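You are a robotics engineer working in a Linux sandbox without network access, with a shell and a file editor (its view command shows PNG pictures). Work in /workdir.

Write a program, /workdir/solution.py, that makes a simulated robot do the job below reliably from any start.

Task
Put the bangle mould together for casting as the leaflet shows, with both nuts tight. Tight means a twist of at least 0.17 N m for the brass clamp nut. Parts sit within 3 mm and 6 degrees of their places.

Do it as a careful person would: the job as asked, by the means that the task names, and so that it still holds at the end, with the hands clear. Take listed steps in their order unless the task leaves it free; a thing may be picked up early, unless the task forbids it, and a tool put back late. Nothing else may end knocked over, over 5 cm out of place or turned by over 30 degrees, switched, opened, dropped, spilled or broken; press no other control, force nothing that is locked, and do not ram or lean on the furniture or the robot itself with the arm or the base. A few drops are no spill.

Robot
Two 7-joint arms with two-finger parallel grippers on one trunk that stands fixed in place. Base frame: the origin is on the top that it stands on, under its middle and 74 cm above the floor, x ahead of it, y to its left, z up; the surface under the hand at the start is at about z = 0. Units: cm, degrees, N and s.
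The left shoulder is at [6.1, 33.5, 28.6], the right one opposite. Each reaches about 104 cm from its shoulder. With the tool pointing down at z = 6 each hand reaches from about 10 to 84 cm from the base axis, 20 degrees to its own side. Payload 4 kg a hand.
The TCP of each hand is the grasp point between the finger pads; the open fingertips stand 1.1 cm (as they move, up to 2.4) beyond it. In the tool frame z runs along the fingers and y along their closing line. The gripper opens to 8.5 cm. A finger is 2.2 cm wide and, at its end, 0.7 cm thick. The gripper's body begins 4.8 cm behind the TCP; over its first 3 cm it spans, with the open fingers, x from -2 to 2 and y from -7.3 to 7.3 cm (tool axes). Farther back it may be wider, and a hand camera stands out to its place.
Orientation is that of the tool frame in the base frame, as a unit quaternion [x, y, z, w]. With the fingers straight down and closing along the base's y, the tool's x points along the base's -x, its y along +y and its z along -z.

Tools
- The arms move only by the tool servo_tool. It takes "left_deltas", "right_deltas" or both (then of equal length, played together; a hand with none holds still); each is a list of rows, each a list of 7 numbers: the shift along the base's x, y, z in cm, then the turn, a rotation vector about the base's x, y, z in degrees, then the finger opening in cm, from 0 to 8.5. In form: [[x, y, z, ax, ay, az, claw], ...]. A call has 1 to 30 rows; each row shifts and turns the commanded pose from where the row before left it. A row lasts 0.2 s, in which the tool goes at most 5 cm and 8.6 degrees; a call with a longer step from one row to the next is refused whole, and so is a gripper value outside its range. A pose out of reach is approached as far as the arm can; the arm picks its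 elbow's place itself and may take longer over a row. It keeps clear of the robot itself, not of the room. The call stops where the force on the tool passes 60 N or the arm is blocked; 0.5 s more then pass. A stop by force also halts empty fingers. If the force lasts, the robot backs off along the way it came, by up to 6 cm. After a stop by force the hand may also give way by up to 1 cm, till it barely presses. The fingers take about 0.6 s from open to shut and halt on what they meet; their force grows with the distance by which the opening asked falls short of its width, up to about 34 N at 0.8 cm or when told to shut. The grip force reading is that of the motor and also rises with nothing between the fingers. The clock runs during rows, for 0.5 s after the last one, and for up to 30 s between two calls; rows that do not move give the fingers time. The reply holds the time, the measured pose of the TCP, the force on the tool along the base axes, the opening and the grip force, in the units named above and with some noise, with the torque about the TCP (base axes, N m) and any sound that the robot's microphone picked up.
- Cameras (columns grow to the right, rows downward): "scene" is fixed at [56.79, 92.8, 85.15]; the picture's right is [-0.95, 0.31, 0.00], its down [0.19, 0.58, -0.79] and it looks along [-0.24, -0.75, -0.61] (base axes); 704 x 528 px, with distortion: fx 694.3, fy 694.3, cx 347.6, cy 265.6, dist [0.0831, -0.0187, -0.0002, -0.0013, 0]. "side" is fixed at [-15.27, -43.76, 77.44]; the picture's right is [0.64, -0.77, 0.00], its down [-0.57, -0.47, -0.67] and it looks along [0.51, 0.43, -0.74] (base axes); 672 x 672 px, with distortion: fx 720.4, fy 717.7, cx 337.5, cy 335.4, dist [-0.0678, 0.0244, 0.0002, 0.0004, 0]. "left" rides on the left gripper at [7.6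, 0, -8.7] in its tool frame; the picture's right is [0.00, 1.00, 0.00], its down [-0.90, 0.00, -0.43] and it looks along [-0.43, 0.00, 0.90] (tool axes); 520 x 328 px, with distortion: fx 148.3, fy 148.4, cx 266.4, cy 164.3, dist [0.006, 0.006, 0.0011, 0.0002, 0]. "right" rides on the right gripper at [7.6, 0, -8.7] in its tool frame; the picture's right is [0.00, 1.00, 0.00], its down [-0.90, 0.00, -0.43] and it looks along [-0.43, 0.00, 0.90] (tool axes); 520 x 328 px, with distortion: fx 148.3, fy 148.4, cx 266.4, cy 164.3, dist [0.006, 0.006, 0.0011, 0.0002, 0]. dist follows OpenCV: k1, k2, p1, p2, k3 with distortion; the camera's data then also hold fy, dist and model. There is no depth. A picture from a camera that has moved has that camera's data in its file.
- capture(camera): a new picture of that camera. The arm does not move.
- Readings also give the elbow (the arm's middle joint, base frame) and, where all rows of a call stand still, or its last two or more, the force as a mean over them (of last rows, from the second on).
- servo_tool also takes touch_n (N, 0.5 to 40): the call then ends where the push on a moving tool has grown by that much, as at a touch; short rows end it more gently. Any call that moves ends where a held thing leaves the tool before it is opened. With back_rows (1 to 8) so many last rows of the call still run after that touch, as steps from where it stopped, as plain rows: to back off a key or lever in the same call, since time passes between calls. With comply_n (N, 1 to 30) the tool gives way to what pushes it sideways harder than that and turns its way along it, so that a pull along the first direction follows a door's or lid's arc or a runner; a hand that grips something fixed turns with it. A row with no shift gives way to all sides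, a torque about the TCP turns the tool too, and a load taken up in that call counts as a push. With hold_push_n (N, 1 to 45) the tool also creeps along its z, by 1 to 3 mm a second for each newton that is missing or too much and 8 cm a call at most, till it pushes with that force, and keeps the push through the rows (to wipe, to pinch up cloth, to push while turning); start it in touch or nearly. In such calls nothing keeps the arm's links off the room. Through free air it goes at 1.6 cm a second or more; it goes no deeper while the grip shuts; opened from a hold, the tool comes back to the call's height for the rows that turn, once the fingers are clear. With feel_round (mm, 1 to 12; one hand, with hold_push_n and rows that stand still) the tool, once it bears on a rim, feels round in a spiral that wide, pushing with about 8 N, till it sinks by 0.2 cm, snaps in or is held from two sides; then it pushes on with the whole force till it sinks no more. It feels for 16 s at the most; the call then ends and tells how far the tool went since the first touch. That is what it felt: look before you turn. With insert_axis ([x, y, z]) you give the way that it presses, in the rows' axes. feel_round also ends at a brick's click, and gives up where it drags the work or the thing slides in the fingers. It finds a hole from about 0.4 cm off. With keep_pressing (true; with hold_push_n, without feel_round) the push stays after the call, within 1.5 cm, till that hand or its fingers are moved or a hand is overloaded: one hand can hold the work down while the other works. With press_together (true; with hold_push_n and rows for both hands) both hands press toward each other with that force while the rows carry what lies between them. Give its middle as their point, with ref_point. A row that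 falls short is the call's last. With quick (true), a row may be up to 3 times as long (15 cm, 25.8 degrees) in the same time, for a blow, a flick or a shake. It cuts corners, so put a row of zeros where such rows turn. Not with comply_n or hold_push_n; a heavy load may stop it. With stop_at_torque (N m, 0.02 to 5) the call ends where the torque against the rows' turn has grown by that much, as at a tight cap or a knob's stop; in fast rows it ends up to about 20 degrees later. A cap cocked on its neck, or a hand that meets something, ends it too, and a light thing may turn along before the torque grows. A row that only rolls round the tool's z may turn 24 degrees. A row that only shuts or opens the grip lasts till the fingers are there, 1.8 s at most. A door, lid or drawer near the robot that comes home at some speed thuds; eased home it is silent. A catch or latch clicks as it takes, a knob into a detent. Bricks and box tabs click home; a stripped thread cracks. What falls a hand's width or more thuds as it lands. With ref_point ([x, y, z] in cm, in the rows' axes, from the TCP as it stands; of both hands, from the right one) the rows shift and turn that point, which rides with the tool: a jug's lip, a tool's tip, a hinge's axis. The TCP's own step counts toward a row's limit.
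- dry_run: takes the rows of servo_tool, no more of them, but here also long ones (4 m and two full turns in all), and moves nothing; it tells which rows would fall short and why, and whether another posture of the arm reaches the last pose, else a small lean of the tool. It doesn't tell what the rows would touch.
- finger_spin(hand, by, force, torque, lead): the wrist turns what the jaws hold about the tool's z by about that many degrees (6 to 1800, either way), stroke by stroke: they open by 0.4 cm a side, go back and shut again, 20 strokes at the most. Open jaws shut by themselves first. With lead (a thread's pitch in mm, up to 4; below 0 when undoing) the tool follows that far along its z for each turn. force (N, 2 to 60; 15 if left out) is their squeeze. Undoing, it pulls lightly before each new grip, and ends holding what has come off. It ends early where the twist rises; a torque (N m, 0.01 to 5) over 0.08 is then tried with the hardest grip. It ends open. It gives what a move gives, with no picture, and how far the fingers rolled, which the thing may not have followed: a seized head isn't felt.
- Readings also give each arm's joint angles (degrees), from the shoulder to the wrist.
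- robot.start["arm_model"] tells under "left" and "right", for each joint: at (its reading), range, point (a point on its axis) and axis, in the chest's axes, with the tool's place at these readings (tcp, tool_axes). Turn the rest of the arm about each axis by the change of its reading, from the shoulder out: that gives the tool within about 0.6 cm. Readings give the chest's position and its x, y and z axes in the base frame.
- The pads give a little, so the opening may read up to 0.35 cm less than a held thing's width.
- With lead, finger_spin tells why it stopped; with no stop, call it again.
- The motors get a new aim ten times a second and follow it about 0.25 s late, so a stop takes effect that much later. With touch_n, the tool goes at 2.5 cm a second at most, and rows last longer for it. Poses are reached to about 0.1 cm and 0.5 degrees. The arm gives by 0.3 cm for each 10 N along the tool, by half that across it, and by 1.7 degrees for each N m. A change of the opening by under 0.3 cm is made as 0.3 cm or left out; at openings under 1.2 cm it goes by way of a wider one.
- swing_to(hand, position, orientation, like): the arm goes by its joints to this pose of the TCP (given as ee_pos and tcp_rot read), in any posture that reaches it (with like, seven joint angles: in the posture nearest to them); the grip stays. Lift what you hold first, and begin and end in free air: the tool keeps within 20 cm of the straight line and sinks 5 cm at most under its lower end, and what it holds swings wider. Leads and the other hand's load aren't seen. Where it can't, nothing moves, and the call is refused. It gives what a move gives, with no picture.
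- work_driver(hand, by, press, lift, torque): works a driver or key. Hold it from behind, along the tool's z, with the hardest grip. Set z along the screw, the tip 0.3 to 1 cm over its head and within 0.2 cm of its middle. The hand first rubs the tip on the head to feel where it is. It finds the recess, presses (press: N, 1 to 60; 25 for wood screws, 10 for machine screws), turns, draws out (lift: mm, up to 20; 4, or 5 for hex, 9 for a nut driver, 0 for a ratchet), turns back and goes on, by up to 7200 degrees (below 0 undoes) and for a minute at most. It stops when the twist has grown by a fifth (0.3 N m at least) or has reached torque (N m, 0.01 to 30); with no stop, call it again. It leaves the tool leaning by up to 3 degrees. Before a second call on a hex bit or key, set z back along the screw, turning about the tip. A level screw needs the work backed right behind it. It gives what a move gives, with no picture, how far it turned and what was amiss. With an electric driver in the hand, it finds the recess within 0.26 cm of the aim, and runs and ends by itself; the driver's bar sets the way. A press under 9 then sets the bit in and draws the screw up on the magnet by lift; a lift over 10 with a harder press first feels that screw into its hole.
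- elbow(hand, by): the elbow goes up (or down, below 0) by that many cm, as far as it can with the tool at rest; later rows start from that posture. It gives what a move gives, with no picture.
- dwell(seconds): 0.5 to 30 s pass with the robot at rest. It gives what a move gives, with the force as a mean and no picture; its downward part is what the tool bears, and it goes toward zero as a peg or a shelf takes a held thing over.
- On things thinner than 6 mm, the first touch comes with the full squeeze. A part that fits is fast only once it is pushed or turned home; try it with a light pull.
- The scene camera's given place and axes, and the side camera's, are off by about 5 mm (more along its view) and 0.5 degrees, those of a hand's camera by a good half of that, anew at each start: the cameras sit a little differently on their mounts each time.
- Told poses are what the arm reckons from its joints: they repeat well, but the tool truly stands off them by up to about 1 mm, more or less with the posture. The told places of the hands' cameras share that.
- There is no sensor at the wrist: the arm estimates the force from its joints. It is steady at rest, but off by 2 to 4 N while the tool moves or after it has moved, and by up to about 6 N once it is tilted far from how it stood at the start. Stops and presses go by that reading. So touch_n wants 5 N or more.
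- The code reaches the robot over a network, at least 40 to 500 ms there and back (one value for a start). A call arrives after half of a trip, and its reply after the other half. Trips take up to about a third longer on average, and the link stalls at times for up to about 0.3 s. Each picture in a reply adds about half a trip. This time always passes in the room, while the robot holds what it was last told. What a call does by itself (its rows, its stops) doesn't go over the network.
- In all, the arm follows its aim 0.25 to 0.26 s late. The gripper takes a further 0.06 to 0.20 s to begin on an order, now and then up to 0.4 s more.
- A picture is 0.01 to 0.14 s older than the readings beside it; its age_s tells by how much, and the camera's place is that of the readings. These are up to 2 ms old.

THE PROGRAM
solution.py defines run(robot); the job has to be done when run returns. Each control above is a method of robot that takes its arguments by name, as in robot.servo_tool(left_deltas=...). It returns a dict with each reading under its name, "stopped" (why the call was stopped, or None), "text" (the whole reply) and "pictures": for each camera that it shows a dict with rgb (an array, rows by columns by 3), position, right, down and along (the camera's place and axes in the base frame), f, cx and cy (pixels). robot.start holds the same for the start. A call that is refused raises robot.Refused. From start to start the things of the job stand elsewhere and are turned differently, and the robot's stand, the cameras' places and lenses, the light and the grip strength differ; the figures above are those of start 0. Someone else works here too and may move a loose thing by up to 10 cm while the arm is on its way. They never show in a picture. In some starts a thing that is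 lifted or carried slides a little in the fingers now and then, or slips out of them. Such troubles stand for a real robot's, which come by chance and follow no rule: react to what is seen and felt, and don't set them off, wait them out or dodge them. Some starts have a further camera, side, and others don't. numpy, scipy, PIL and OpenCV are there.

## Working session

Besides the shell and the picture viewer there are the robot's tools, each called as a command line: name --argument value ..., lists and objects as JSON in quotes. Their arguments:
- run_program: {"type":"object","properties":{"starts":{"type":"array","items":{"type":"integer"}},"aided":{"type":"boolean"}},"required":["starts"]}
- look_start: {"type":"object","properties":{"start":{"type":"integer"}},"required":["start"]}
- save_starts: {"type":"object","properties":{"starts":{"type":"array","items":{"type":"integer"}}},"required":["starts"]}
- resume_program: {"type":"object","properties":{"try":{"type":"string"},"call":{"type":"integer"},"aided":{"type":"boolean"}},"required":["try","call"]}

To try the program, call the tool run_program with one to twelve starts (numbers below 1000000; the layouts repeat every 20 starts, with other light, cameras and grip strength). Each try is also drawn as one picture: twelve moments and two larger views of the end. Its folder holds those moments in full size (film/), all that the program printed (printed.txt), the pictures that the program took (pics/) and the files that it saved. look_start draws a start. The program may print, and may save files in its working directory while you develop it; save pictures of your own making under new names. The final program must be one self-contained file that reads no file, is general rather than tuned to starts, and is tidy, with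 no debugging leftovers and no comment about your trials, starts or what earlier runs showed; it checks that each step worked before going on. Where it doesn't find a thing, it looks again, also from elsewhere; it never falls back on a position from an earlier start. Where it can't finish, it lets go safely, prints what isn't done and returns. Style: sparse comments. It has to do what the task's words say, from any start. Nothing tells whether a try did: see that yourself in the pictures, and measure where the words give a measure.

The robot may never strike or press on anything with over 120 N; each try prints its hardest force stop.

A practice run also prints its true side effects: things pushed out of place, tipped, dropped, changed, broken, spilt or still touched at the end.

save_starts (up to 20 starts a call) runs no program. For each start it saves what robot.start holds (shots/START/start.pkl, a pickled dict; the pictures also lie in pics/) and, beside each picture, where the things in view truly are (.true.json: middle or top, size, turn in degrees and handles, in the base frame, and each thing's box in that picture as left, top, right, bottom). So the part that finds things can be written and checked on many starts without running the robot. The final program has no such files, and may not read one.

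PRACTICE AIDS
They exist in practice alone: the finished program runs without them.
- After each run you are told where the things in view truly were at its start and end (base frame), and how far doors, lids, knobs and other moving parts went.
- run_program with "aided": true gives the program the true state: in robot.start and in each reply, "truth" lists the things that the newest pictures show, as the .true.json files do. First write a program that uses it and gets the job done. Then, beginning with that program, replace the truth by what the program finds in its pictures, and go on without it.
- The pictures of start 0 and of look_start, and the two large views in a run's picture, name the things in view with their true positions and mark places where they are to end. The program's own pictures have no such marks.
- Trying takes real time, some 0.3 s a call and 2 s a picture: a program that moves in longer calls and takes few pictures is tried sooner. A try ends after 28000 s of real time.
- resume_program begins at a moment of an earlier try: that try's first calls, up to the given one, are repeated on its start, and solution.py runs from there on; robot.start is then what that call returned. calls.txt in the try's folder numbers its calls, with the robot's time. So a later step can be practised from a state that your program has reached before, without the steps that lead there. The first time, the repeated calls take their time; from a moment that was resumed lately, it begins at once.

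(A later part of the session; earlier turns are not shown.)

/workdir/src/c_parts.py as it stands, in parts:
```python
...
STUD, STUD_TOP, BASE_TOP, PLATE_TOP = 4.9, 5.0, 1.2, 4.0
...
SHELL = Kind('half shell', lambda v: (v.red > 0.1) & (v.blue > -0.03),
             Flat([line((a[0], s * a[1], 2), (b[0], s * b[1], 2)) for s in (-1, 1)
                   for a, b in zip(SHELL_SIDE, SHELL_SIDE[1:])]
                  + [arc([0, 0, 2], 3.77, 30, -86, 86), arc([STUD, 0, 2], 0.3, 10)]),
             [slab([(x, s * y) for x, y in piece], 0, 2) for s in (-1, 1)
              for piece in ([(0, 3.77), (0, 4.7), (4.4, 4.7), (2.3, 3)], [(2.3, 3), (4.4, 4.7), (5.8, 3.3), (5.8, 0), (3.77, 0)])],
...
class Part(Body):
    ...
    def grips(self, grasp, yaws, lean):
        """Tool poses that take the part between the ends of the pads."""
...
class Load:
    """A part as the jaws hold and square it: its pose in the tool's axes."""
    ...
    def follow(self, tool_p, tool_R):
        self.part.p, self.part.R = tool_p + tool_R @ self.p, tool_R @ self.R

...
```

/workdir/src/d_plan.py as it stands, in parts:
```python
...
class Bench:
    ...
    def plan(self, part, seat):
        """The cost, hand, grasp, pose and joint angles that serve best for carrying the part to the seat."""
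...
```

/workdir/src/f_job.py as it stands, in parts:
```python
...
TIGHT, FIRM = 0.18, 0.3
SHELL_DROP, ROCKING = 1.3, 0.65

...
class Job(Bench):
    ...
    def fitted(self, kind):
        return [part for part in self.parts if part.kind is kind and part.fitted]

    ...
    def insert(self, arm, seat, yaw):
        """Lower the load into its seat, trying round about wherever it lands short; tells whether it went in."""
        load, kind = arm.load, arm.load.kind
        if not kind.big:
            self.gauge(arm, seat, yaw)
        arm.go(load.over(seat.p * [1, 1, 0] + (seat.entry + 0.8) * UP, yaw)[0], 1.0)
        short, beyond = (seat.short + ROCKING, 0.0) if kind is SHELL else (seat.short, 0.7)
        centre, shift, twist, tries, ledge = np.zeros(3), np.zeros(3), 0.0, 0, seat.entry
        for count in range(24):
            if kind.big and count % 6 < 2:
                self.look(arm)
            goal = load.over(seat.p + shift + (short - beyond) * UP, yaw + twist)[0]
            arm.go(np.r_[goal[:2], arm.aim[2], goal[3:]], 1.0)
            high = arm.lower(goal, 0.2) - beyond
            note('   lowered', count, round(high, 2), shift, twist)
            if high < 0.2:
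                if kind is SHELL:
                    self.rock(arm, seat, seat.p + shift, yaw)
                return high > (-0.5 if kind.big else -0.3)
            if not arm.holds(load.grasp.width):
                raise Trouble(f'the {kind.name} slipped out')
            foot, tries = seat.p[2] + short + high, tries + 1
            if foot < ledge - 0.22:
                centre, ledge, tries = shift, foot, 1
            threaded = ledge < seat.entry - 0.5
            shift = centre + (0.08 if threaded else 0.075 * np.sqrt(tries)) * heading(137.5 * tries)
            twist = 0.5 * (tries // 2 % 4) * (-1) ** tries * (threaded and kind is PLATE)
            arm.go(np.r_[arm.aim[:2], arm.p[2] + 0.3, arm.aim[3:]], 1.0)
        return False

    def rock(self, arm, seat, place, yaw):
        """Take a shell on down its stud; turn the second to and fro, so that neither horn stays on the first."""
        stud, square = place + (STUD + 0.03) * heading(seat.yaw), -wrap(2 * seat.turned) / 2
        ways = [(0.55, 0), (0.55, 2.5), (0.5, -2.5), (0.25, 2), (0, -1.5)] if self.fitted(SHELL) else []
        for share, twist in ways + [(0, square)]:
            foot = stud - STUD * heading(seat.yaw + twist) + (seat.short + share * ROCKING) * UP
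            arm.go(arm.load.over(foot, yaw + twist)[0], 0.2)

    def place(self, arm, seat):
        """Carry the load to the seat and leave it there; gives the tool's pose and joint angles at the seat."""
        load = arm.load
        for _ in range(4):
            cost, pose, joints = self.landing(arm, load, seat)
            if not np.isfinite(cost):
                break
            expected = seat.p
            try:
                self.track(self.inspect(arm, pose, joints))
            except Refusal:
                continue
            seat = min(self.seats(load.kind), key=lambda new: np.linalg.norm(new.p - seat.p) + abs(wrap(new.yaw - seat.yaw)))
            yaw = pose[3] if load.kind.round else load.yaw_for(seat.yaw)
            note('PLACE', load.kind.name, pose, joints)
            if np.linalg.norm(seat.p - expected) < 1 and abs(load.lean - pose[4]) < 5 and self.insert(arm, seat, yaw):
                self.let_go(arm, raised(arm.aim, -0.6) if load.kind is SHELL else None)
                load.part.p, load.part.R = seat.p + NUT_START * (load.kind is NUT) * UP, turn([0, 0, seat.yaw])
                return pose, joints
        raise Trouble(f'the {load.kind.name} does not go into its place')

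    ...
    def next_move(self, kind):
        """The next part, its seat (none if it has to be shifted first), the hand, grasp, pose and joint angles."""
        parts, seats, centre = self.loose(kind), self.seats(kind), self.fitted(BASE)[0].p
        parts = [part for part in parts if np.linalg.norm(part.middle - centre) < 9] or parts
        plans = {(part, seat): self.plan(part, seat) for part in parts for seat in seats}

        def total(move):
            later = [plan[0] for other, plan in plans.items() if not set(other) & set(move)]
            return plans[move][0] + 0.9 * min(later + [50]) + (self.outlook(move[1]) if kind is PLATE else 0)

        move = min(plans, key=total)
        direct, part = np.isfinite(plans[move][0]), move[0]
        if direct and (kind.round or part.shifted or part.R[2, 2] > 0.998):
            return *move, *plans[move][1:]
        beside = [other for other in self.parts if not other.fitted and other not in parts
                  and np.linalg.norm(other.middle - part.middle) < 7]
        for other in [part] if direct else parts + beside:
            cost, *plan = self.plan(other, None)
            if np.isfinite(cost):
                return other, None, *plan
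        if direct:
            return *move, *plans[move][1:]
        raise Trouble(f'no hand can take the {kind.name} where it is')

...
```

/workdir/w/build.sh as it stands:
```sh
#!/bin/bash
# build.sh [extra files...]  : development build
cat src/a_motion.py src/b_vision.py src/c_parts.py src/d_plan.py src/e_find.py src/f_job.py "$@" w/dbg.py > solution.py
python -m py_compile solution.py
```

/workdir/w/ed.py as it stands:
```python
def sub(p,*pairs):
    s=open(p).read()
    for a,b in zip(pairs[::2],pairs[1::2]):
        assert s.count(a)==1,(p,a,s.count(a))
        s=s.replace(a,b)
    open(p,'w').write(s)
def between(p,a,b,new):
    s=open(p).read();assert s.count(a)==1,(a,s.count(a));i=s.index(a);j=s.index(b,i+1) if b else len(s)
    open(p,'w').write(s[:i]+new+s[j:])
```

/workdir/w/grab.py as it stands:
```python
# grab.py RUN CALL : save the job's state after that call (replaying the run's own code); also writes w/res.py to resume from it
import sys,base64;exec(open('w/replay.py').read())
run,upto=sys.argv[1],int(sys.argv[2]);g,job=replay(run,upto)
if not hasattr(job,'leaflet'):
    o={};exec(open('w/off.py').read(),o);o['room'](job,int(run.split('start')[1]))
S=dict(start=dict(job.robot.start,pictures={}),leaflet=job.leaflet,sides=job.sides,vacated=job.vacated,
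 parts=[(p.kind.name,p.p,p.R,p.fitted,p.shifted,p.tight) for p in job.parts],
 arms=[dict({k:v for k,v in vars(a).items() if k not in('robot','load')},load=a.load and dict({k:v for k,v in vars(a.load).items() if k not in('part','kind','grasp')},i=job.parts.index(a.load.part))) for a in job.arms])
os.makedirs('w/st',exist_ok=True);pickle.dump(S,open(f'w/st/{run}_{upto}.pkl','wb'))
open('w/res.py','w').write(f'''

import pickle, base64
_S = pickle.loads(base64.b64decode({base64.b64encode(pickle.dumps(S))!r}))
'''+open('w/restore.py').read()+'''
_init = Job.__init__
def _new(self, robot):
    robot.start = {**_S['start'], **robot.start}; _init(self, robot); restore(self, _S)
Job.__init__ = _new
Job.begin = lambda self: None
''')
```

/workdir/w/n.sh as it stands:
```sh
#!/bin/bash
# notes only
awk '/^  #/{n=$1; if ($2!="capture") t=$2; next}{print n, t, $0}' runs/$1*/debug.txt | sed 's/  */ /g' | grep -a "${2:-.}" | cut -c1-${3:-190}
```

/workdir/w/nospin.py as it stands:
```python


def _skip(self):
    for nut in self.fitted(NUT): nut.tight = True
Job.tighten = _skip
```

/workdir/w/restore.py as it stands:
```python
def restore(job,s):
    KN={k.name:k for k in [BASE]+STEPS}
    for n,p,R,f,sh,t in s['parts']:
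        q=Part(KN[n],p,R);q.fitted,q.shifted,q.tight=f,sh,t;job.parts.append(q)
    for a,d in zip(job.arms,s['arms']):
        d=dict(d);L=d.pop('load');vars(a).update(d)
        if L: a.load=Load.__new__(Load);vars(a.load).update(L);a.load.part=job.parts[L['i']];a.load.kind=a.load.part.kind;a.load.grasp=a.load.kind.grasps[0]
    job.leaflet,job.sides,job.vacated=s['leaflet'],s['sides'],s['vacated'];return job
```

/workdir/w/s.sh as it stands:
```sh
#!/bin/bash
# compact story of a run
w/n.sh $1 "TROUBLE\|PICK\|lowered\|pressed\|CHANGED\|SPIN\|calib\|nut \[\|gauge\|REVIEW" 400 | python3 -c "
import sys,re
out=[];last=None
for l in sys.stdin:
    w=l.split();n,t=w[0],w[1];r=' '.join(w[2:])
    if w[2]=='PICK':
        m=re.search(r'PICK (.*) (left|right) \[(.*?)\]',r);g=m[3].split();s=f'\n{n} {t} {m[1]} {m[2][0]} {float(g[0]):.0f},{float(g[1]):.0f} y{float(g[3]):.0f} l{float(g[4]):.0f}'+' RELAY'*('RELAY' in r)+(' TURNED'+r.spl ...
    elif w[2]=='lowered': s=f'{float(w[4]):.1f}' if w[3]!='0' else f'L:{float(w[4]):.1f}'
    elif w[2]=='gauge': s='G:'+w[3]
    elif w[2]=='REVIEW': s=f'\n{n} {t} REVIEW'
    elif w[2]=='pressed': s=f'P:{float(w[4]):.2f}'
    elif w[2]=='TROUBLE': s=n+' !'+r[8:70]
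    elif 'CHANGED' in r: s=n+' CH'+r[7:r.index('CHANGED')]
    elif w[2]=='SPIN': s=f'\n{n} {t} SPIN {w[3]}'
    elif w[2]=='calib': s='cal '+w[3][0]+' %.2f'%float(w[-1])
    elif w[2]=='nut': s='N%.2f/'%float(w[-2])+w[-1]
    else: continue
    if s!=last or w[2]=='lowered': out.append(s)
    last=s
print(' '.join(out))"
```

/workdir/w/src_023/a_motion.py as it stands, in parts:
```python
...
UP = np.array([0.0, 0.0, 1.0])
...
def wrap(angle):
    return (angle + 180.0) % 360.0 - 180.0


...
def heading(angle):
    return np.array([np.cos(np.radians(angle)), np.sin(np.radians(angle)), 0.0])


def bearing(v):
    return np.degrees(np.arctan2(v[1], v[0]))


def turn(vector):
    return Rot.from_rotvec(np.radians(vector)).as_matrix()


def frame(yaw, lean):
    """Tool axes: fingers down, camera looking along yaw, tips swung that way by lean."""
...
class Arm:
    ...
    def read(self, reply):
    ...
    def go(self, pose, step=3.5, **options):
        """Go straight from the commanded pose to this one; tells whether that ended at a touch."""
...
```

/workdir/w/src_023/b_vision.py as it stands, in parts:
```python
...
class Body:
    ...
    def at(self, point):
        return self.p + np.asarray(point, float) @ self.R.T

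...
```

```bash
cd /workdir; cp -r src w/src_029; python - <<'E'
exec(open('w/ed.py').read())
sub('src/f_job.py','SHELL_DROP, ROCKING = 1.3, 0.65','SHELL_DROP, SHELL_HOVER = 1.3, 2.45',
'short, beyond = (seat.short + ROCKING, 0.0) if kind is SHELL','short, beyond = (SHELL_HOVER, 0.0) if kind is SHELL')
between('src/f_job.py','    def rock(self','    def place(self','''    def rock(self, arm, seat, place, yaw):
        """Take a shell on down its stud. The second dips one horn first, to turn the first out of the other's way."""
        load, stud = arm.load, place + (STUD + 0.03) * heading(seat.yaw)
        ways = [(SHELL_HOVER, 3, 3), (2.0, 3, 3), (2.0, -2, 3), (1.5, -3, 1.5)] if self.fitted(SHELL) else []
        for high, twist, dip in ways + [(SHELL_DROP, -wrap(2 * seat.turned) / 2, 0)]:
            attitude = yaw + twist, load.lean - dip * np.sign(load.R[1, 0])
            arm.go(np.r_[stud + (high + 1) * UP - frame(*attitude) @ (load.p + load.R @ [STUD, 0, 1]), attitude], 0.2)

''')
sub('src/f_job.py','''        for other in [part] if direct else parts + beside:
            cost, *plan = self.plan(other, None)
            if np.isfinite(cost):
                return other, None, *plan
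''','''        shifts = {other: self.plan(other, None) for other in ([part] if direct else parts + beside)}
        other = min(shifts, key=lambda other: shifts[other][0] + (other in beside) * (3 + 20 * other.shifted))
        if np.isfinite(shifts[other][0]):
            return other, None, *shifts[other][1:]
''')
E
cat > w/upto.py <<'E'


_todo = Job.to_do
Job.to_do = lambda self: [s for s in _todo(self) if 'core' in s[0] or 'shell' in s[0]]
E
python - <<'E'
exec(open('w/off.py').read())
# which horn dips
for yaw in (0,180):
    sh=Part(SHELL,[30,0,.5],turn([0,0,20]));g=sh.grips(SHELL.grasps[0],np.array([110.+yaw]),15)[0]
    L=Load(sh,SHELL.grasps[0],g[:3],frame(*g[3:]))
    att=g[3]+3,L.lean-3*np.sign(L.R[1,0]);R=frame(*att);stud=sh.at([STUD,0,0])
    p=stud+UP-R@(L.p+L.R@[STUD,0,1]);L.follow(p,R)
    print([ (sh.at([0,y,0])-[30,0,.5])@turn([0,0,20]) for y in(-4.2,4.2)])
E
python w/grab.py 029_start71 140 && bash w/build.sh w/res.py w/upto.py
```

```text
[array([ 0.223, -4.393, -0.218]), array([-0.216,  3.984,  0.221])]
[array([ 0.223, -4.393, -0.218]), array([-0.216,  3.984,  0.221])]
stopped 141 Done('end')
```

resume_program --try "029_start71" --call 140

```text
start 71: the program ran to its end; ended at 405 s after 54 calls; force stops 0; side effects: none; picture: runs/030_start71/film.png
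truly, at the start (base frame, cm): mould base plate middle [18.9, 6.7, 2.5], turned -54.0 degrees; mould core middle [18.6, 31.7, 3.2], turned -97.0 degrees; pink half shell middle [29.4, 35.6, 1.5], turned -97.0 degrees; pink half shell middle [28.1, 25.3, 1.5], turned 83.0 degrees; blue mould plate middle [29.8, -15.0, 1.6], turned -90.0 degrees; orange pouring cone middle [17.3, -29.6, 2.1], turned -31.0 degrees; green vent tube middle [20.3, -28.0, 0.6], turned -6.0 degrees; brass clamp nut middle [21.2, -22.3, 1.8], turned 27.0 degrees; brass clamp nut middle [22.1, -13.2, 1.8], turned -130.0 degrees; leaflet middle [52.8, 6.8, 13.3], turned -91.0 degrees; black felt tray middle [25.8, -15.0, 0.9], turned -90.0 degrees; grey felt tray middle [24.8, 30.9, 0.6], turned -97.0 degrees
truly, at the end (base frame, cm): mould base plate middle [18.9, 6.7, 2.5], turned -54.0 degrees; mould core middle [18.9, 6.7, 3.9], turned -157.0 degrees; pink half shell middle [20.6, 4.2, 2.2], turned -55.0 degrees; pink half shell middle [17.2, 9.1, 2.2], turned 125.0 degrees; blue mould plate middle [29.8, -15.0, 1.6], turned -90.0 degrees; orange pouring cone middle [17.3, -29.6, 2.1], turned -31.0 degrees; green vent tube middle [20.3, -28.0, 0.6], turned -6.0 degrees; brass clamp nut middle [21.2, -22.3, 1.8], turned 27.0 degrees; brass clamp nut middle [22.1, -13.2, 1.8], turned -130.0 degrees; grey felt tray middle [24.8, 30.9, 0.6], turned -97.0 degrees; black felt tray middle [25.8, -15.0, 0.9], turned -90.0 degrees; leaflet middle [52.8, 6.8, 13.3], turned -91.0 degrees
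The mould is put together and both nuts are tight.
```

```bash
cd /workdir; grep -a -A22 "lowered" runs/030_start71/debug.txt | cut -c1-200; grep -a "shell\|TROUBLE" runs/030_start71/debug.txt | tail -4 | cut -c1-200; python w/grab.py 029_start60 137 && bash w/build.sh w/res.py w/upto.py
```

```text
   lowered 0 0.0 [0. 0. 0.] 0.0
  #35 374.0 servo_tool l  [16.4, 10.5, 6.89] F [-3.2, -0.1, 0.5] T [0.12, -0.56, 0.05] w 2.16 37.4 J [57, 21, -5, 142, -3, 17, -97]
  #36 375.4 servo_tool l  [16.39, 10.49, 6.42] F [-2.7, 0.0, 0.4] T [0.04, -0.54, 0.09] w 2.16 36.9 J [57, 22, -5, 142, -3, 16, -97]
  #37 376.4 servo_tool l  [16.39, 10.46, 6.41] F [-2.7, -1.1, 1.0] T [0.19, -0.44, 0.07] w 2.16 36.9 J [56, 22, -6, 142, -2, 16, -94]
  #38 377.8 servo_tool l  [16.34, 10.47, 5.91] F [-2.4, -1.7, -1.0] T [0.23, -0.34, 0.0] w 2.16 37.2 J [61, 24, -3, 142, 0, 15, -96]
  #39 379.1 servo_tool l  [16.28, 10.41, 5.71] F [0.2, -0.2, -0.9] T [0.02, -0.12, -0.12] w 2.16 37.2 J [66, 24, 0, 142, 0, 14, -101]
  #40 380.5 servo_tool l  [16.28, 10.41, 5.72] F [0.0, -0.5, -0.5] T [0.05, -0.12, -0.13] w 3.0 0.1 J [66, 24, 0, 142, 0, 14, -101]
  #41 381.7 servo_tool l  [16.25, 10.38, 7.61] F [-1.7, 0.8, -2.5] T [-0.1, -0.35, -0.06] w 3.0 0.0 J [66, 20, 0, 141, 0, 19, -101]
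  #42 383.3 servo_tool l  [16.25, 10.39, 7.6] F [-1.7, 0.8, -2.4] T [-0.1, -0.34, -0.08] w 1.28 0.0 J [66, 20, 0, 141, 0, 19, -101]
  #43 386.4 servo_tool l {'touch_n': 7} [16.26, 10.4, 5.65] F [-0.9, 0.3, -1.7] T [-0.02, -0.26, -0.08] w 1.28 0.0 J [66, 24, 0, 142, 0, 14, -101] stopped in row 12 (left hand): the force on the tool 
   pressed 0 0.45563922633109843
  #44 388.2 servo_tool l  [16.24, 10.45, 10.14] F [-2.8, 0.8, -0.9] T [-0.04, -0.41, -0.13] w 1.28 0.0 J [66, 15, 1, 139, 0, 26, -101]
   route 1.3 z11
  #45 389.9 servo_tool l  [16.24, 10.42, 11.02] F [-1.1, -0.4, -1.2] T [0.02, -0.19, -0.21] w 8.53 0.1 J [66, 13, 1, 138, 0, 29, -101]
  #46 391.4 swing_to l {'position': [21.52854051316585, 3.0862326903204274, 11.0]} [21.54, 3.12, 10.96] F [-2.7, 1.0, 0.4] T [-0.12, -0.39, -0.03] w 8.53 0.0 J [64, 22, 1, 123, -1, 35, -97]
  #47 392.4 servo_tool l  [21.53, 3.11, 10.71] F [-2.8, 0.2, 0.9] T [-0.01, -0.42, -0.01] w 8.53 0.2 J [64, 22, 1, 123, -1, 34, -97]
  #48 capture {'camera': 'left'}
  #49 394.0 servo_tool l  [25.15, 8.94, 10.79] F [-4.4, 0.2, -0.3] T [0.03, -0.85, -0.01] w 8.53 0.0 J [53, 19, 2, 128, -1, 32, -86]
  #50 capture {'camera': 'left'}
  #51 395.9 servo_tool l  [16.36, 10.47, 10.79] F [-0.4, -1.1, -0.6] T [0.25, -0.14, -0.01] w 8.53 0.0 J [66, 14, 1, 138, 0, 28, -101]
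  #52 capture {'camera': 'left'}
   track base [0.   0.01 0.  ] -0.02 m0.80 s0.55
   shell [ 0.04 -0.05  1.2 ] -0.46 m0.79
PLACE half shell [  16.31   10.42    5.79 -144.59   -0.11] [  65.29   23.57    0.    141.7     0.4    14.75 -101.09]
   shell [ 0.04 -0.05  1.2 ] -0.46 m0.79
   shell [-0.1  -0.04  1.2 ] -0.68 m0.81
   locate half shell [17.13  9.34  2.15] t0 y124.8 r0.90 m0.81 c0.87; [17.13  9.34  2.15] t0 y124.8 r0.82 m0.81 c0.87;
stopped 138 Done('end')
```

```bash
cd /workdir; python w/grab.py 029_start60 123 && bash w/build.sh w/res.py w/upto.py
```

```text
stopped 124 Done('end')
```

resume_program --try "029_start60" --call 123

```text
start 60: the program ran to its end; ended at 319 s after 46 calls; force stops 0; side effects: none; picture: runs/031_start60/film.png
truly, at the start (base frame, cm): mould base plate middle [34.7, 2.3, 2.5], turned -111.0 degrees; mould core middle [22.7, 24.3, 3.2], turned 8.0 degrees; pink half shell middle [33.5, 30.0, 1.5], turned 176.0 degrees; pink half shell middle [32.8, 19.4, 1.5], turned 79.0 degrees; blue mould plate middle [34.8, -20.0, 1.6], turned -90.0 degrees; orange pouring cone middle [23.3, -13.5, 3.1], turned -90.0 degrees; green vent tube middle [24.5, -29.0, 2.5], turned 173.0 degrees; brass clamp nut middle [30.2, -32.5, 1.3], turned 23.0 degrees; brass clamp nut middle [29.1, -11.1, 1.8], turned 4.0 degrees; leaflet middle [55.8, 6.5, 13.3], turned -94.0 degrees; grey felt tray middle [29.9, 25.3, 0.6], turned -101.0 degrees; black felt tray middle [30.8, -20.0, 0.9], turned -90.0 degrees
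truly, at the end (base frame, cm): mould base plate middle [34.7, 2.3, 2.5], turned -111.0 degrees; mould core middle [34.7, 2.4, 3.9], turned -7.0 degrees; pink half shell middle [33.6, -0.3, 2.2], turned -112.0 degrees; pink half shell middle [35.8, 5.1, 2.2], turned 68.0 degrees; blue mould plate middle [34.8, -20.0, 1.6], turned -90.0 degrees; orange pouring cone middle [23.3, -13.5, 3.1], turned -90.0 degrees; green vent tube middle [24.5, -29.0, 2.5], turned 173.0 degrees; brass clamp nut middle [30.2, -32.5, 1.3], turned 23.0 degrees; brass clamp nut middle [29.1, -11.1, 1.8], turned 4.0 degrees; grey felt tray middle [29.9, 25.3, 0.6], turned -101.0 degrees; black felt tray middle [30.8, -20.0, 0.9], turned -90.0 degrees; leaflet middle [55.8, 6.5, 13.3], turned -94.0 degrees
The mould is put together and both nuts are tight.
```

```bash
cd /workdir; bash w/s.sh 031; grep -a -A12 "lowered" runs/031_start60/debug.txt | cut -c1-150; python w/grab.py 028_start58 126 && bash w/build.sh w/res.py w/upto.py
```

```text
#20 CH [ 0. -0. 0.48] -0.0 0.89  L:0.0 P:-0.08
   lowered 0 0.0 [0. 0. 0.] 0.0
  #29 293.5 servo_tool l  [32.76, -1.98, 7.44] F [0.6, 0.5, -0.7] T [-0.06, 0.02, -0.07] w 2.16 21.3 J [56, 34, 3, 108, 0, 35, -34]
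  #30 294.9 servo_tool l  [32.78, -2.0, 6.93] F [0.6, 0.8, 0.1] T [-0.01, 0.15, 0.05] w 2.16 20.4 J [56, 35, 3, 108, 0, 34, -34]
  #31 295.8 servo_tool l  [32.78, -2.02, 6.92] F [0.5, 0.0, -1.0] T [-0.11, 0.14, -0.05] w 2.16 20.6 J [54, 35, 1, 109, 1, 34, -31]
  #32 297.2 servo_tool l  [32.89, -1.97, 6.45] F [1.2, -1.1, -0.8] T [0.16, 0.15, 0.02] w 2.16 20.6 J [53, 36, 0, 108, 1, 35, -29]
  #33 298.4 servo_tool l  [32.91, -2.01, 6.27] F [0.1, 0.3, 0.5] T [-0.27, -0.13, 0.02] w 2.16 20.1 J [52, 37, 0, 106, -1, 37, -30]
  #34 299.7 servo_tool l  [32.91, -2.01, 6.27] F [0.2, 0.3, 1.0] T [-0.26, -0.09, 0.02] w 3.0 0.1 J [52, 37, 0, 106, -1, 37, -30]
  #35 300.9 servo_tool l  [32.9, -2.01, 8.14] F [0.7, -0.6, -1.3] T [0.02, -0.07, -0.03] w 3.0 0.1 J [52, 35, 0, 105, 0, 40, -30]
  #36 302.3 servo_tool l  [32.9, -2.01, 8.13] F [0.7, -0.6, -1.3] T [0.02, -0.06, -0.03] w 1.33 0.0 J [52, 35, 0, 105, 0, 40, -30]
  #37 305.6 servo_tool l {'touch_n': 7} [32.92, -2.02, 5.63] F [0.1, 0.0, 1.2] T [0.0, 0.16, 0.1] w 1.33 0.4 J [52, 38, 0, 106, -1, 36, -30]
   pressed 0 -0.08249691354492139
  #38 307.4 servo_tool l  [32.92, -2.02, 10.18] F [0.0, -0.3, -0.1] T [-0.13, -0.07, -0.17] w 1.33 0.0 J [52, 33, 0, 104, 0, 43, -30]
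   route 1.3 z11
stopped 127 Done('end')
```

resume_program --try "028_start58" --call 126

```text
start 58: the program ran to its end; ended at 360 s after 44 calls; force stops 0; side effects: none; picture: runs/032_start58/film.png
truly, at the start (base frame, cm): mould base plate middle [21.2, 4.2, 2.5], turned -73.0 degrees; mould core middle [18.5, 22.3, 3.2], turned 38.0 degrees; pink half shell middle [29.8, 31.2, 1.5], turned -90.0 degrees; pink half shell middle [29.8, 20.8, 1.5], turned 90.0 degrees; blue mould plate middle [29.8, -20.0, 1.6], turned -90.0 degrees; orange pouring cone middle [18.3, -13.5, 3.1], turned -90.0 degrees; green vent tube middle [22.1, -21.0, 2.5], turned -146.0 degrees; brass clamp nut middle [18.3, -28.3, 1.8], turned -64.0 degrees; brass clamp nut middle [23.4, -35.0, 1.3], turned -53.0 degrees; leaflet middle [52.0, -1.3, 13.3], turned -94.0 degrees; black felt tray middle [25.8, -20.0, 0.9], turned -90.0 degrees; grey felt tray middle [25.8, 26.0, 0.6], turned -90.0 degrees
truly, at the end (base frame, cm): mould base plate middle [21.2, 4.2, 2.5], turned -73.0 degrees; mould core middle [21.1, 4.2, 3.9], turned 23.0 degrees; pink half shell middle [22.0, 1.3, 2.2], turned -75.0 degrees; pink half shell middle [20.2, 6.9, 2.2], turned 105.0 degrees; blue mould plate middle [29.8, -20.0, 1.6], turned -90.0 degrees; orange pouring cone middle [18.3, -13.5, 3.1], turned -90.0 degrees; green vent tube middle [22.1, -21.0, 2.5], turned -146.0 degrees; brass clamp nut middle [18.3, -28.3, 1.8], turned -64.0 degrees; brass clamp nut middle [23.4, -35.0, 1.3], turned -53.0 degrees; grey felt tray middle [25.8, 26.0, 0.6], turned -90.0 degrees; black felt tray middle [25.8, -20.0, 0.9], turned -90.0 degrees; leaflet middle [52.0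, -1.3, 13.3], turned -94.0 degrees
The mould is put together and both nuts are tight.
```

```bash
cd /workdir; bash w/s.sh 032; grep -a -A12 "lowered" runs/032_start58/debug.txt | cut -c1-150; python w/grab.py 029_start71 128 && bash w/build.sh w/res.py w/nospin.py
```

```text
L:0.0 P:0.48
   lowered 0 0.0 [0. 0. 0.] 0.0
  #27 330.6 servo_tool l  [20.12, 8.91, 7.02] F [0.6, -0.5, -1.2] T [0.11, 0.15, -0.03] w 2.24 31.8 J [39, 28, -4, 131, -27, 32, -39]
  #28 332.2 servo_tool l  [20.06, 8.91, 6.62] F [1.6, 0.6, -1.3] T [-0.03, 0.21, 0.15] w 2.24 31.3 J [39, 29, -4, 131, -27, 32, -39]
  #29 333.4 servo_tool l  [20.13, 8.91, 6.64] F [1.2, 0.5, -1.4] T [-0.21, 0.17, 0.05] w 2.24 31.3 J [39, 29, -4, 130, -24, 33, -37]
  #30 335.0 servo_tool l  [20.08, 8.88, 6.13] F [0.7, 0.3, -1.2] T [-0.05, 0.18, 0.21] w 2.24 31.5 J [40, 29, -4, 131, -24, 31, -37]
  #31 336.2 servo_tool l  [20.04, 8.9, 5.89] F [0.4, -0.3, -1.3] T [0.01, 0.17, 0.12] w 2.24 31.3 J [42, 29, -4, 132, -25, 29, -39]
  #32 337.8 servo_tool l  [20.05, 8.89, 5.89] F [1.6, -0.3, -0.4] T [0.0, 0.16, 0.15] w 3.04 0.1 J [43, 29, -3, 132, -24, 29, -40]
  #33 339.3 servo_tool l  [19.96, 8.91, 7.8] F [1.9, 0.0, -1.5] T [0.06, 0.44, -0.19] w 3.04 0.2 J [44, 26, -2, 131, -23, 33, -42]
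  #34 340.9 servo_tool l  [19.96, 8.91, 7.79] F [1.9, 0.1, -1.5] T [0.04, 0.43, -0.19] w 1.32 0.0 J [44, 26, -2, 131, -23, 33, -42]
  #35 344.2 servo_tool l {'touch_n': 7} [20.03, 8.86, 5.83] F [2.0, -0.2, 0.9] T [0.14, -0.02, 0.02] w 1.32 0.0 J [43, 29, -3, 132, -24, 29, -40] stop
   pressed 0 0.48007454579269027
  #36 346.2 servo_tool l  [19.98, 8.89, 10.31] F [1.3, -0.5, -1.2] T [0.2, 0.15, -0.12] w 1.32 0.0 J [44, 22, -1, 129, -21, 38, -45]
   route 1.3 z11
stopped 129 Done('end')
```

resume_program --try "029_start71" --call 128

```text
start 71: the program ran to its end; ended at 790 s after 269 calls; force stops 0; side effects: none; picture: runs/033_start71/film.png
truly, at the start (base frame, cm): mould base plate middle [18.9, 6.7, 2.5], turned -54.0 degrees; mould core middle [18.6, 31.7, 3.2], turned -97.0 degrees; pink half shell middle [29.4, 35.6, 1.5], turned -97.0 degrees; pink half shell middle [28.1, 25.3, 1.5], turned 83.0 degrees; blue mould plate middle [29.8, -15.0, 1.6], turned -90.0 degrees; orange pouring cone middle [17.3, -29.6, 2.1], turned -31.0 degrees; green vent tube middle [20.3, -28.0, 0.6], turned -6.0 degrees; brass clamp nut middle [21.2, -22.3, 1.8], turned 27.0 degrees; brass clamp nut middle [22.1, -13.2, 1.8], turned -130.0 degrees; leaflet middle [52.8, 6.8, 13.3], turned -91.0 degrees; black felt tray middle [25.8, -15.0, 0.9], turned -90.0 degrees; grey felt tray middle [24.8, 30.9, 0.6], turned -97.0 degrees
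truly, at the end (base frame, cm): mould base plate middle [18.9, 6.7, 2.5], turned -55.0 degrees; mould core middle [18.9, 6.7, 3.9], turned -157.0 degrees; pink half shell middle [20.7, 4.3, 2.2], turned -58.0 degrees; pink half shell middle [17.2, 9.0, 2.2], turned 122.0 degrees; blue mould plate middle [18.9, 6.7, 4.3], turned 125.0 degrees; orange pouring cone middle [16.1, 4.8, 5.4], turned -1.0 degrees; green vent tube middle [21.7, 8.7, 5.3], turned -83.0 degrees; brass clamp nut middle [16.1, 10.7, 5.9], turned -48.0 degrees; brass clamp nut middle [21.8, 2.7, 5.9], turned 143.0 degrees; grey felt tray middle [24.8, 30.9, 0.6], turned -97.0 degrees; black felt tray middle [25.8, -15.0, 0.9], turned -90.0 degrees; leaflet middle [52.8, 6.8, 13.3], turned -91.0 degrees
The mould is put together and both nuts are tight.
```

```bash
cd /workdir; bash w/s.sh 033; grep -a -m1 -A12 "lowered" runs/033_start71/debug.txt | cut -c1-150
```

```text
L:0.0 P:0.49 
#43 354.3 plate r 30,-15 y-0 l0 L:-0.0 
#77 419.2 nut r 22,-13 y195 l0 G:-0.02 L:-0.1 
#112 471.3 nut r 21,-22 y210 l15 G:-0.03 L:-0.0 
#147 529.6 pouring cone r 18,-29 y195 l30 RELAY #167 !the vent tube lies awkwardly 
#167 584.2 vent tube l 20,-28 y-96 l30 RELAY #188 !the vent tube lies awkwardly 
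#188 650.9 vent tube l 26,29 y75 l-35 G:0.05 L:-0.0 
#225 716.8 pouring cone r 30,-15 y180 l0 G:-0.02 L:-0.0 
#261 772.6 REVIEW
   lowered 0 0.0 [0. 0. 0.] 0.0
  #27 333.3 servo_tool l  [16.51, 10.63, 6.97] F [-1.6, -1.1, 0.0] T [0.19, -0.27, 0.02] w 2.2 36.0 J [28, 25, -26, 142, -8, 15, -83]
  #28 334.8 servo_tool l  [16.56, 10.57, 6.57] F [0.5, -1.8, 1.1] T [0.22, 0.02, 0.02] w 2.2 36.1 J [28, 26, -26, 142, -8, 14, -83]
  #29 335.8 servo_tool l  [16.56, 10.55, 6.56] F [-1.9, -2.4, 0.4] T [0.34, -0.3, 0.02] w 2.2 35.8 J [28, 26, -26, 141, -6, 16, -80]
  #30 337.2 servo_tool l  [16.53, 10.58, 6.03] F [-1.2, 0.2, -0.4] T [0.0, -0.25, 0.02] w 2.2 36.3 J [32, 27, -23, 142, -4, 14, -82]
  #31 338.4 servo_tool l  [16.49, 10.57, 5.89] F [-0.9, 0.4, -2.3] T [-0.11, -0.06, -0.06] w 2.2 35.6 J [36, 26, -21, 142, -5, 14, -85]
  #32 339.9 servo_tool l  [16.49, 10.57, 5.89] F [-0.8, 0.4, -1.7] T [-0.12, -0.06, -0.05] w 3.0 0.0 J [36, 26, -21, 142, -5, 14, -85]
  #33 341.1 servo_tool l  [16.47, 10.59, 7.73] F [-1.0, -1.6, -1.2] T [0.17, -0.28, -0.11] w 3.0 0.1 J [34, 22, -23, 141, -4, 18, -86]
  #34 342.7 servo_tool l  [16.47, 10.59, 7.72] F [-1.0, -1.6, -1.2] T [0.17, -0.28, -0.1] w 1.32 0.1 J [34, 22, -23, 141, -4, 18, -86]
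  #35 345.9 servo_tool l {'touch_n': 7} [16.47, 10.55, 5.78] F [-0.9, -0.8, -0.1] T [0.1, -0.25, 0.0] w 1.32 0.0 J [36, 26, -21, 142, -3, 13, -86] sto
   pressed 0 0.48998948712044843
  #36 347.7 servo_tool l  [16.45, 10.54, 10.32] F [-0.7, -1.5, -1.1] T [0.18, -0.28, -0.24] w 1.32 0.1 J [31, 17, -25, 139, -7, 26, -84]
   route 1.3 z11
```

```bash
cd /workdir; for r in 031_start60 032_start58 033_start71; do echo == $r; bash w/n.sh $r " shell \[\|track\|PLACE" 150 | grep -av locate | head -14; done; echo; for d in runs/028* runs/029*; do echo $d $(bash w/n.sh ${d#runs/} "^[^a-z]* shell \[" | tail -2 | sed 's/.*shell//'); done
```

```text
== 031_start60
#24 286.9 track base [0.03 0.01 0. ] -0.08 m0.91 s0.49
#24 286.9 shell [-0.1 0.05 1.2 ] -0.43 m0.82
#24 286.9 PLACE half shell [ 32.94 -2.05 5.83 158.1 0.24] [ 52.19 37.4 0. 105.99 -0.2 36.82 -30.13]
#44 312.4 track base [-0.02 -0. 0. ] 0.01 m0.93 s0.41
#44 312.4 shell [ 0.04 -0.01 1.2 ] -0.68 m0.83
#44 312.4 shell [0.05 0.02 1.2 ] -0.51 m0.79
== 032_start58
#22 322.1 track base [-0.01 -0.05 0. ] -0.24 m0.83 s0.65
#22 322.1 shell [0.04 0.11 1.2 ] 0.89 m0.76
#22 322.1 PLACE half shell [ 19.98 8.89 5.95 -162.2 14.95] [ 44.86 28.63 0. 132.04 -27.96 29.26 -36.99]
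#42 352.6 track base [-0. 0.01 0. ] 0.09 m0.90 s0.54
#42 352.6 shell [-0.03 0.16 1.2 ] -1.59 m0.81
#42 352.6 shell [-0.11 -0.17 1.2 ] -2.69 m0.79
== 033_start71
#22 326.2 track base [0.01 0. 0. ] -0.13 m0.87 s0.49
#22 326.2 shell [0. 0.09 1.2 ] 0.27 m0.84
#22 326.2 PLACE half shell [ 16.46 10.53 5.89 -144.59 9.9 ] [ 33.03 26.76 -25. 142. 4.66 13.3 -95.57]
#43 354.3 track base [0. 0.05 0. ] 0.08 m0.84 s0.54
#43 354.3 shell [-0.05 0.27 1.2 ] -3.44 m0.81
#43 354.3 shell [-0.12 -0.16 1.2 ] -2.34 m0.83
#65 402.1 track base [-0.16 0.03 0. ] 0.00 m0.95 s0.24
#65 402.1 shell [-0.06 0.23 1.2 ] -3.37 m0.86
#65 402.1 shell [-0.04 -0.55 1.2 ] -4.44 m0.36
#65 402.1 PLACE plate [ 19.07 6.65 6.42 -144.66 -0. ] [ 71.59 34.59 0. 110.74 0. 34.68 -36.26]
#77 419.2 track plate [0.08 0.07 0. ] -0.11 m0.78 s0.89
#98 451.1 track plate [-0.05 -0.05 0. ] 0.08 m0.81 s0.70
#98 451.1 PLACE nut [ 21.84 2.68 8.65 120. 0.1 ] [ 65.82 29.56 0. 114.92 -0.13 35.47 -125.71]
#112 471.3 track plate [ 0.02 -0.01 0. ] 0.04 m0.79 s0.82

runs/028_start53 [-0.09 -0.06 1.2 ] 0.45 m0.79 [-0.13 0.05 1.2 ] -0.30 m0.72
runs/028_start55 [-0.04 0.04 1.2 ] -0.81 m0.81 [-0.09 -0.05 1.2 ] 0.34 m0.84
runs/028_start56 [-0.04 0. 1.2 ] -0.46 m0.74 [-0.09 -0.01 1.2 ] -0.53 m0.81
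runs/028_start57 [ 0.03 -0.01 1.2 ] 0.26 m0.73 [-0.06 -0.11 1.2 ] -1.61 m0.75
runs/028_start58 [0.04 0.05 1.2 ] -0.90 m0.80 [ 0.09 -0.25 1.2 ] -0.22 m0.61
runs/028_start59 [-0.08 -0.18 1.2 ] -1.39 m0.88 [0.06 0.06 1.2 ] -0.76 m0.85
runs/029_start60 [-0.04 0.03 1.2 ] -0.47 m0.80 [0.07 0.07 1.2 ] -1.60 m0.79
runs/029_start61 [ 0.07 -0.01 1.2 ] 0.01 m0.80 [ 0.08 -0.06 1.2 ] -0.00 m0.75
runs/029_start62 [0.05 0. 1.2 ] -0.06 m0.80 [0.09 0.05 1.2 ] -0.34 m0.82
runs/029_start63 [ 0.01 -0.09 1.2 ] 0.20 m0.78 [-0.09 -0.07 1.2 ] -1.40 m0.72
runs/029_start69 [-0.02 -0. 1.2 ] 1.09 m0.77 [-0.08 -0.01 1.2 ] -0.06 m0.73
runs/029_start71 [-0.11 0. 1.2 ] -0.53 m0.87 [ 0.03 -0.35 1.2 ] -1.26 m0.53
```

```bash
cd /workdir; cat > w/t51.py <<'E'
exec(open('w/off.py').read())
for run,a,b in (('032_start58',24,37),('033_start71',24,37),('031_start60',26,39)):
    log=pickle.load(open(f'runs/{run}/log.pkl','rb'));print(run)
    for i in range(a,b):
        n,kw,o=log[i]
        if 't' not in o: continue
        R=Rot.from_quat(o['left_tcp_rot']).as_matrix();yaw=wrap(bearing(R[:,1])-90);lean=np.degrees(np.arctan2(R[:,2]@heading(yaw),-R[2,2]))
        print(i,np.array(o['left_ee_pos']),f'yaw {yaw:.2f} lean {lean:.2f} roll {np.degrees(np.arcsin(R[2,1])):.2f}',np.sum(kw['left_deltas'],0)[:6],len(kw['left_deltas']))
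E
python w/t51.py
```

```text
032_start58
25 [19.99  8.9   9.29] yaw -162.24 lean 15.01 roll -0.02 [0. 0. 0. 0. 0. 0.] 2
26 [19.97  8.84  7.02] yaw -162.24 lean 15.01 roll -0.02 [ 0.    0.   -2.15  0.    0.    0.  ] 12
27 [20.12  8.91  7.02] yaw -159.37 lean 17.87 roll -0.10 [ 0.115  0.092 -0.019 -0.983  2.835  2.999] 2
28 [20.06  8.91  6.62] yaw -159.50 lean 17.86 roll -0.19 [ 0.    0.   -0.45  0.    0.    0.  ] 4
29 [20.13  8.91  6.64] yaw -164.43 lean 17.75 roll -0.11 [-0.005 -0.041  0.    -0.    -0.    -5.   ] 2
30 [20.08  8.88  6.13] yaw -165.22 lean 16.38 roll 0.31 [-0.063 -0.024 -0.49   0.391 -1.448 -1.   ] 4
31 [20.04  8.9   5.89] yaw -163.16 lean 15.24 roll 0.18 [-0.058 -0.003 -0.191  0.405 -1.444  2.114] 2
32 [20.05  8.89  5.89] yaw -163.10 lean 14.83 roll -0.23 [0. 0. 0. 0. 0. 0.] 3
33 [19.96  8.91  7.8 ] yaw -163.10 lean 14.83 roll -0.23 [0.   0.   1.85 0.   0.   0.  ] 3
34 [19.96  8.91  7.79] yaw -163.10 lean 14.83 roll -0.23 [0. 0. 0. 0. 0. 0.] 3
35 [20.03  8.86  5.83] yaw -163.10 lean 14.83 roll -0.23 [ 0.    0.   -2.45  0.    0.    0.  ] 14
36 [19.98  8.89 10.31] yaw -163.21 lean 14.84 roll -0.22 [0.  0.  4.5 0.  0.  0. ] 6
033_start71
25 [16.47 10.54  9.2 ] yaw -144.59 lean 9.98 roll -0.05 [0. 0. 0. 0. 0. 0.] 2
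26 [16.48 10.48  7.  ] yaw -144.59 lean 9.98 roll -0.05 [ 0.    0.   -2.15  0.    0.    0.  ] 12
27 [16.51 10.63  6.97] yaw -141.45 lean 12.78 roll 0.03 [ 0.083  0.116 -0.012 -1.807  2.395  2.999] 2
28 [16.56 10.57  6.57] yaw -141.45 lean 12.78 roll 0.03 [ 0.    0.   -0.45  0.    0.    0.  ] 4
29 [16.56 10.55  6.56] yaw -146.40 lean 12.86 roll 0.08 [ 0.001 -0.031  0.    -0.     0.    -5.   ] 2
30 [16.53 10.58  6.03] yaw -147.41 lean 11.29 roll 0.17 [-0.053 -0.04  -0.493  0.818 -1.257 -1.   ] 4
31 [16.49 10.57  5.89] yaw -144.95 lean 10.09 roll -0.06 [-0.049 -0.022 -0.195  0.837 -1.245  2.726] 3
32 [16.49 10.57  5.89] yaw -145.06 lean 10.09 roll -0.05 [0. 0. 0. 0. 0. 0.] 3
33 [16.47 10.59  7.73] yaw -145.06 lean 9.98 roll -0.01 [0.   0.   1.85 0.   0.   0.  ] 3
34 [16.47 10.59  7.72] yaw -145.07 lean 9.95 roll -0.12 [0. 0. 0. 0. 0. 0.] 3
35 [16.47 10.55  5.78] yaw -145.07 lean 9.95 roll -0.12 [ 0.    0.   -2.45  0.    0.    0.  ] 14
36 [16.45 10.54 10.32] yaw -144.95 lean 9.98 roll -0.02 [0.  0.  4.5 0.  0.  0. ] 6
031_start60
27 [32.91 -2.    9.63] yaw 158.32 lean 0.34 roll 0.06 [0. 0. 0. 0. 0. 0.] 2
28 [32.94 -2.03  7.4 ] yaw 158.32 lean 0.25 roll -0.07 [ 0.    0.   -2.15  0.    0.    0.  ] 12
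29 [32.76 -1.98  7.44] yaw 161.12 lean -2.75 roll -0.23 [-0.16   0.024 -0.003 -1.047 -2.812  2.999] 2
30 [32.78 -2.    6.93] yaw 161.12 lean -2.75 roll -0.23 [ 0.    0.   -0.45  0.    0.    0.  ] 4
31 [32.78 -2.02  6.92] yaw 156.33 lean -2.79 roll -0.12 [ 0.021  0.005  0.    -0.    -0.    -5.   ] 2
32 [32.89 -1.97  6.45] yaw 154.93 lean -1.39 roll -0.07 [ 0.071 -0.03  -0.497  0.62   1.366 -1.   ] 4
33 [32.91 -2.01  6.27] yaw 158.55 lean 0.23 roll 0.04 [ 0.056 -0.026 -0.199  0.591  1.378  3.431] 3
34 [32.91 -2.01  6.27] yaw 158.55 lean 0.23 roll 0.04 [0. 0. 0. 0. 0. 0.] 3
35 [32.9  -2.01  8.14] yaw 158.55 lean 0.09 roll 0.13 [0.   0.   1.85 0.   0.   0.  ] 3
36 [32.9  -2.01  8.13] yaw 158.55 lean 0.23 roll 0.04 [0. 0. 0. 0. 0. 0.] 3
37 [32.92 -2.02  5.63] yaw 158.55 lean 0.23 roll 0.04 [ 0.    0.   -2.45  0.    0.    0.  ] 14
38 [32.92 -2.02 10.18] yaw 158.55 lean 0.09 roll 0.13 [0.  0.  4.5 0.  0.  0. ] 6
```

```bash
cd /workdir; python - <<'E'
exec(open('w/ed.py').read())
between('src/f_job.py','    def rock(self','    def place(self','''    def rock(self, arm, seat, place, yaw):
        """Take a shell on down its stud. The second dips one horn to turn the first out of the other's way."""
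        load, stud, square = arm.load, place + (STUD + 0.03) * heading(seat.yaw), -wrap(2 * seat.turned) / 2
        ways = [(SHELL_HOVER, 2.5, 3), (2.0, 2.5, 3), (2.0, -1.5, 3), (1.5, -2.5, 1.5)]
        ways += [(SHELL_DROP, square + twist, 0) for twist in (2.2, -1.4, 0.7, 0)]
        for high, twist, dip in ways if self.fitted(SHELL) else ways[-1:]:
            attitude = yaw + twist, load.lean - dip * np.sign(load.R[1, 0])
            arm.go(np.r_[stud + (high + 1) * UP - frame(*attitude) @ (load.p + load.R @ [STUD, 0, 1]), attitude], 0.2)

''')
E
python w/grab.py 029_start71 128 && bash w/build.sh w/res.py w/upto.py
```

```text
stopped 129 Done('end')
```

resume_program --try "029_start71" --call 128

```text
start 71: the program ran to its end; ended at 407 s after 70 calls; force stops 0; side effects: none; picture: runs/034_start71/film.png
truly, at the start (base frame, cm): mould base plate middle [18.9, 6.7, 2.5], turned -54.0 degrees; mould core middle [18.6, 31.7, 3.2], turned -97.0 degrees; pink half shell middle [29.4, 35.6, 1.5], turned -97.0 degrees; pink half shell middle [28.1, 25.3, 1.5], turned 83.0 degrees; blue mould plate middle [29.8, -15.0, 1.6], turned -90.0 degrees; orange pouring cone middle [17.3, -29.6, 2.1], turned -31.0 degrees; green vent tube middle [20.3, -28.0, 0.6], turned -6.0 degrees; brass clamp nut middle [21.2, -22.3, 1.8], turned 27.0 degrees; brass clamp nut middle [22.1, -13.2, 1.8], turned -130.0 degrees; leaflet middle [52.8, 6.8, 13.3], turned -91.0 degrees; black felt tray middle [25.8, -15.0, 0.9], turned -90.0 degrees; grey felt tray middle [24.8, 30.9, 0.6], turned -97.0 degrees
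truly, at the end (base frame, cm): mould base plate middle [18.9, 6.7, 2.5], turned -54.0 degrees; mould core middle [18.9, 6.7, 3.9], turned -157.0 degrees; pink half shell middle [20.6, 4.2, 2.2], turned -55.0 degrees; pink half shell middle [17.2, 9.1, 2.2], turned 125.0 degrees; blue mould plate middle [29.8, -15.0, 1.6], turned -90.0 degrees; orange pouring cone middle [17.3, -29.6, 2.1], turned -31.0 degrees; green vent tube middle [20.3, -28.0, 0.6], turned -6.0 degrees; brass clamp nut middle [21.2, -22.3, 1.8], turned 27.0 degrees; brass clamp nut middle [22.1, -13.2, 1.8], turned -130.0 degrees; grey felt tray middle [24.8, 30.9, 0.6], turned -97.0 degrees; black felt tray middle [25.8, -15.0, 0.9], turned -90.0 degrees; leaflet middle [52.8, 6.8, 13.3], turned -91.0 degrees
The mould is put together and both nuts are tight.
```

```bash
cd /workdir; python w/grab.py 028_start58 126 && bash w/build.sh w/res.py w/upto.py
```

```text
stopped 127 Done('end')
```

resume_program --try "028_start58" --call 126

```text
start 58: the program ran to its end; ended at 821 s after 302 calls; force stops 0; side effects: none; picture: runs/035_start58/film.png
truly, at the start (base frame, cm): mould base plate middle [21.2, 4.2, 2.5], turned -73.0 degrees; mould core middle [18.5, 22.3, 3.2], turned 38.0 degrees; pink half shell middle [29.8, 31.2, 1.5], turned -90.0 degrees; pink half shell middle [29.8, 20.8, 1.5], turned 90.0 degrees; blue mould plate middle [29.8, -20.0, 1.6], turned -90.0 degrees; orange pouring cone middle [18.3, -13.5, 3.1], turned -90.0 degrees; green vent tube middle [22.1, -21.0, 2.5], turned -146.0 degrees; brass clamp nut middle [18.3, -28.3, 1.8], turned -64.0 degrees; brass clamp nut middle [23.4, -35.0, 1.3], turned -53.0 degrees; leaflet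 middle [52.0, -1.3, 13.3], turned -94.0 degrees; black felt tray middle [25.8, -20.0, 0.9], turned -90.0 degrees; grey felt tray middle [25.8, 26.0, 0.6], turned -90.0 degrees
truly, at the end (base frame, cm): mould base plate middle [21.2, 4.2, 2.5], turned -74.0 degrees; mould core middle [21.2, 4.2, 3.9], turned 22.0 degrees; pink half shell middle [22.1, 1.4, 2.2], turned -75.0 degrees; pink half shell middle [20.3, 7.1, 2.2], turned 105.0 degrees; blue mould plate middle [29.8, -20.0, 1.6], turned -90.0 degrees; orange pouring cone middle [18.3, -13.5, 3.1], turned -90.0 degrees; green vent tube middle [22.1, -21.0, 2.5], turned -146.0 degrees; brass clamp nut middle [18.3, -28.3, 1.8], turned -64.0 degrees; brass clamp nut middle [23.4, -35.0, 1.3], turned -53.0 degrees; grey felt tray middle [25.8, 26.0, 0.6], turned -90.0 degrees; black felt tray middle [25.8, -20.0, 0.9], turned -90.0 degrees; leaflet middle [52.0, -1.3, 13.3], turned -94.0 degrees
The mould is put together and both nuts are tight.
```

```bash
cd /workdir; for r in 034_start71 035_start58; do echo == $r; bash w/n.sh $r " shell \[\|track\|PLACE\|pressed" 150 | grep -av locate | head -14; done; bash w/build.sh w/upto.py
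```

```text
== 034_start71
#44 366.3 track base [-0.05 -0.02 0. ] -0.05 m0.84 s0.46
#44 366.3 shell [0.02 0.05 1.2 ] 0.06 m0.78
#44 366.3 PLACE half shell [ 16.33 10.43 5.82 -144.59 -0.12] [ 65.25 23.51 0. 141.69 0.43 14.81 -101.08]
#60 389.1 pressed 0 0.431524501108008
#68 397.6 track base [0. 0.01 0. ] 0.01 m0.80 s0.55
#68 397.6 shell [ 0.03 -0.03 1.2 ] -0.65 m0.79
#68 397.6 shell [-0.11 -0.01 1.2 ] -0.15 m0.84
== 035_start58
#22 321.4 track base [-0.04 -0.04 0. ] -0.18 m0.89 s0.65
#22 321.4 shell [0.04 0.1 1.2 ] 1.01 m0.81
#22 321.4 PLACE half shell [ 19.94 8.88 5.93 -162.2 15.06] [ 44.82 28.7 0. 132.04 -28.14 29.29 -36.78]
#38 346.7 pressed 0 1.8800012062625866
#45 355.0 track base [-0.01 0.02 0. ] -0.00 m0.85 s0.54
#45 355.0 shell [-0.23 -0.23 1.2 ] 1.02 m0.29
#45 355.0 shell [0.04 0.03 1.2 ] 0.94 m0.83
#88 439.9 track base [0.04 0.01 0. ] 0.09 m0.92 s0.47
#88 439.9 shell [0.06 0.04 1.2 ] 0.89 m0.90
#88 439.9 PLACE half shell [ 19.62 8.77 5.79 -162.26 0.06] [ 60.28 25.34 0. 136.52 -0.19 18.16 -77.84]
#104 464.7 pressed 0 1.8334898400834678
#111 472.8 track base [-0.01 -0. 0. ] 0.01 m0.84 s0.51
#111 472.8 shell [ 0.1 -0.01 1.2 ] -1.32 m0.33
#111 472.8 shell [-0.01 0.03 1.2 ] 1.63 m0.82
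```

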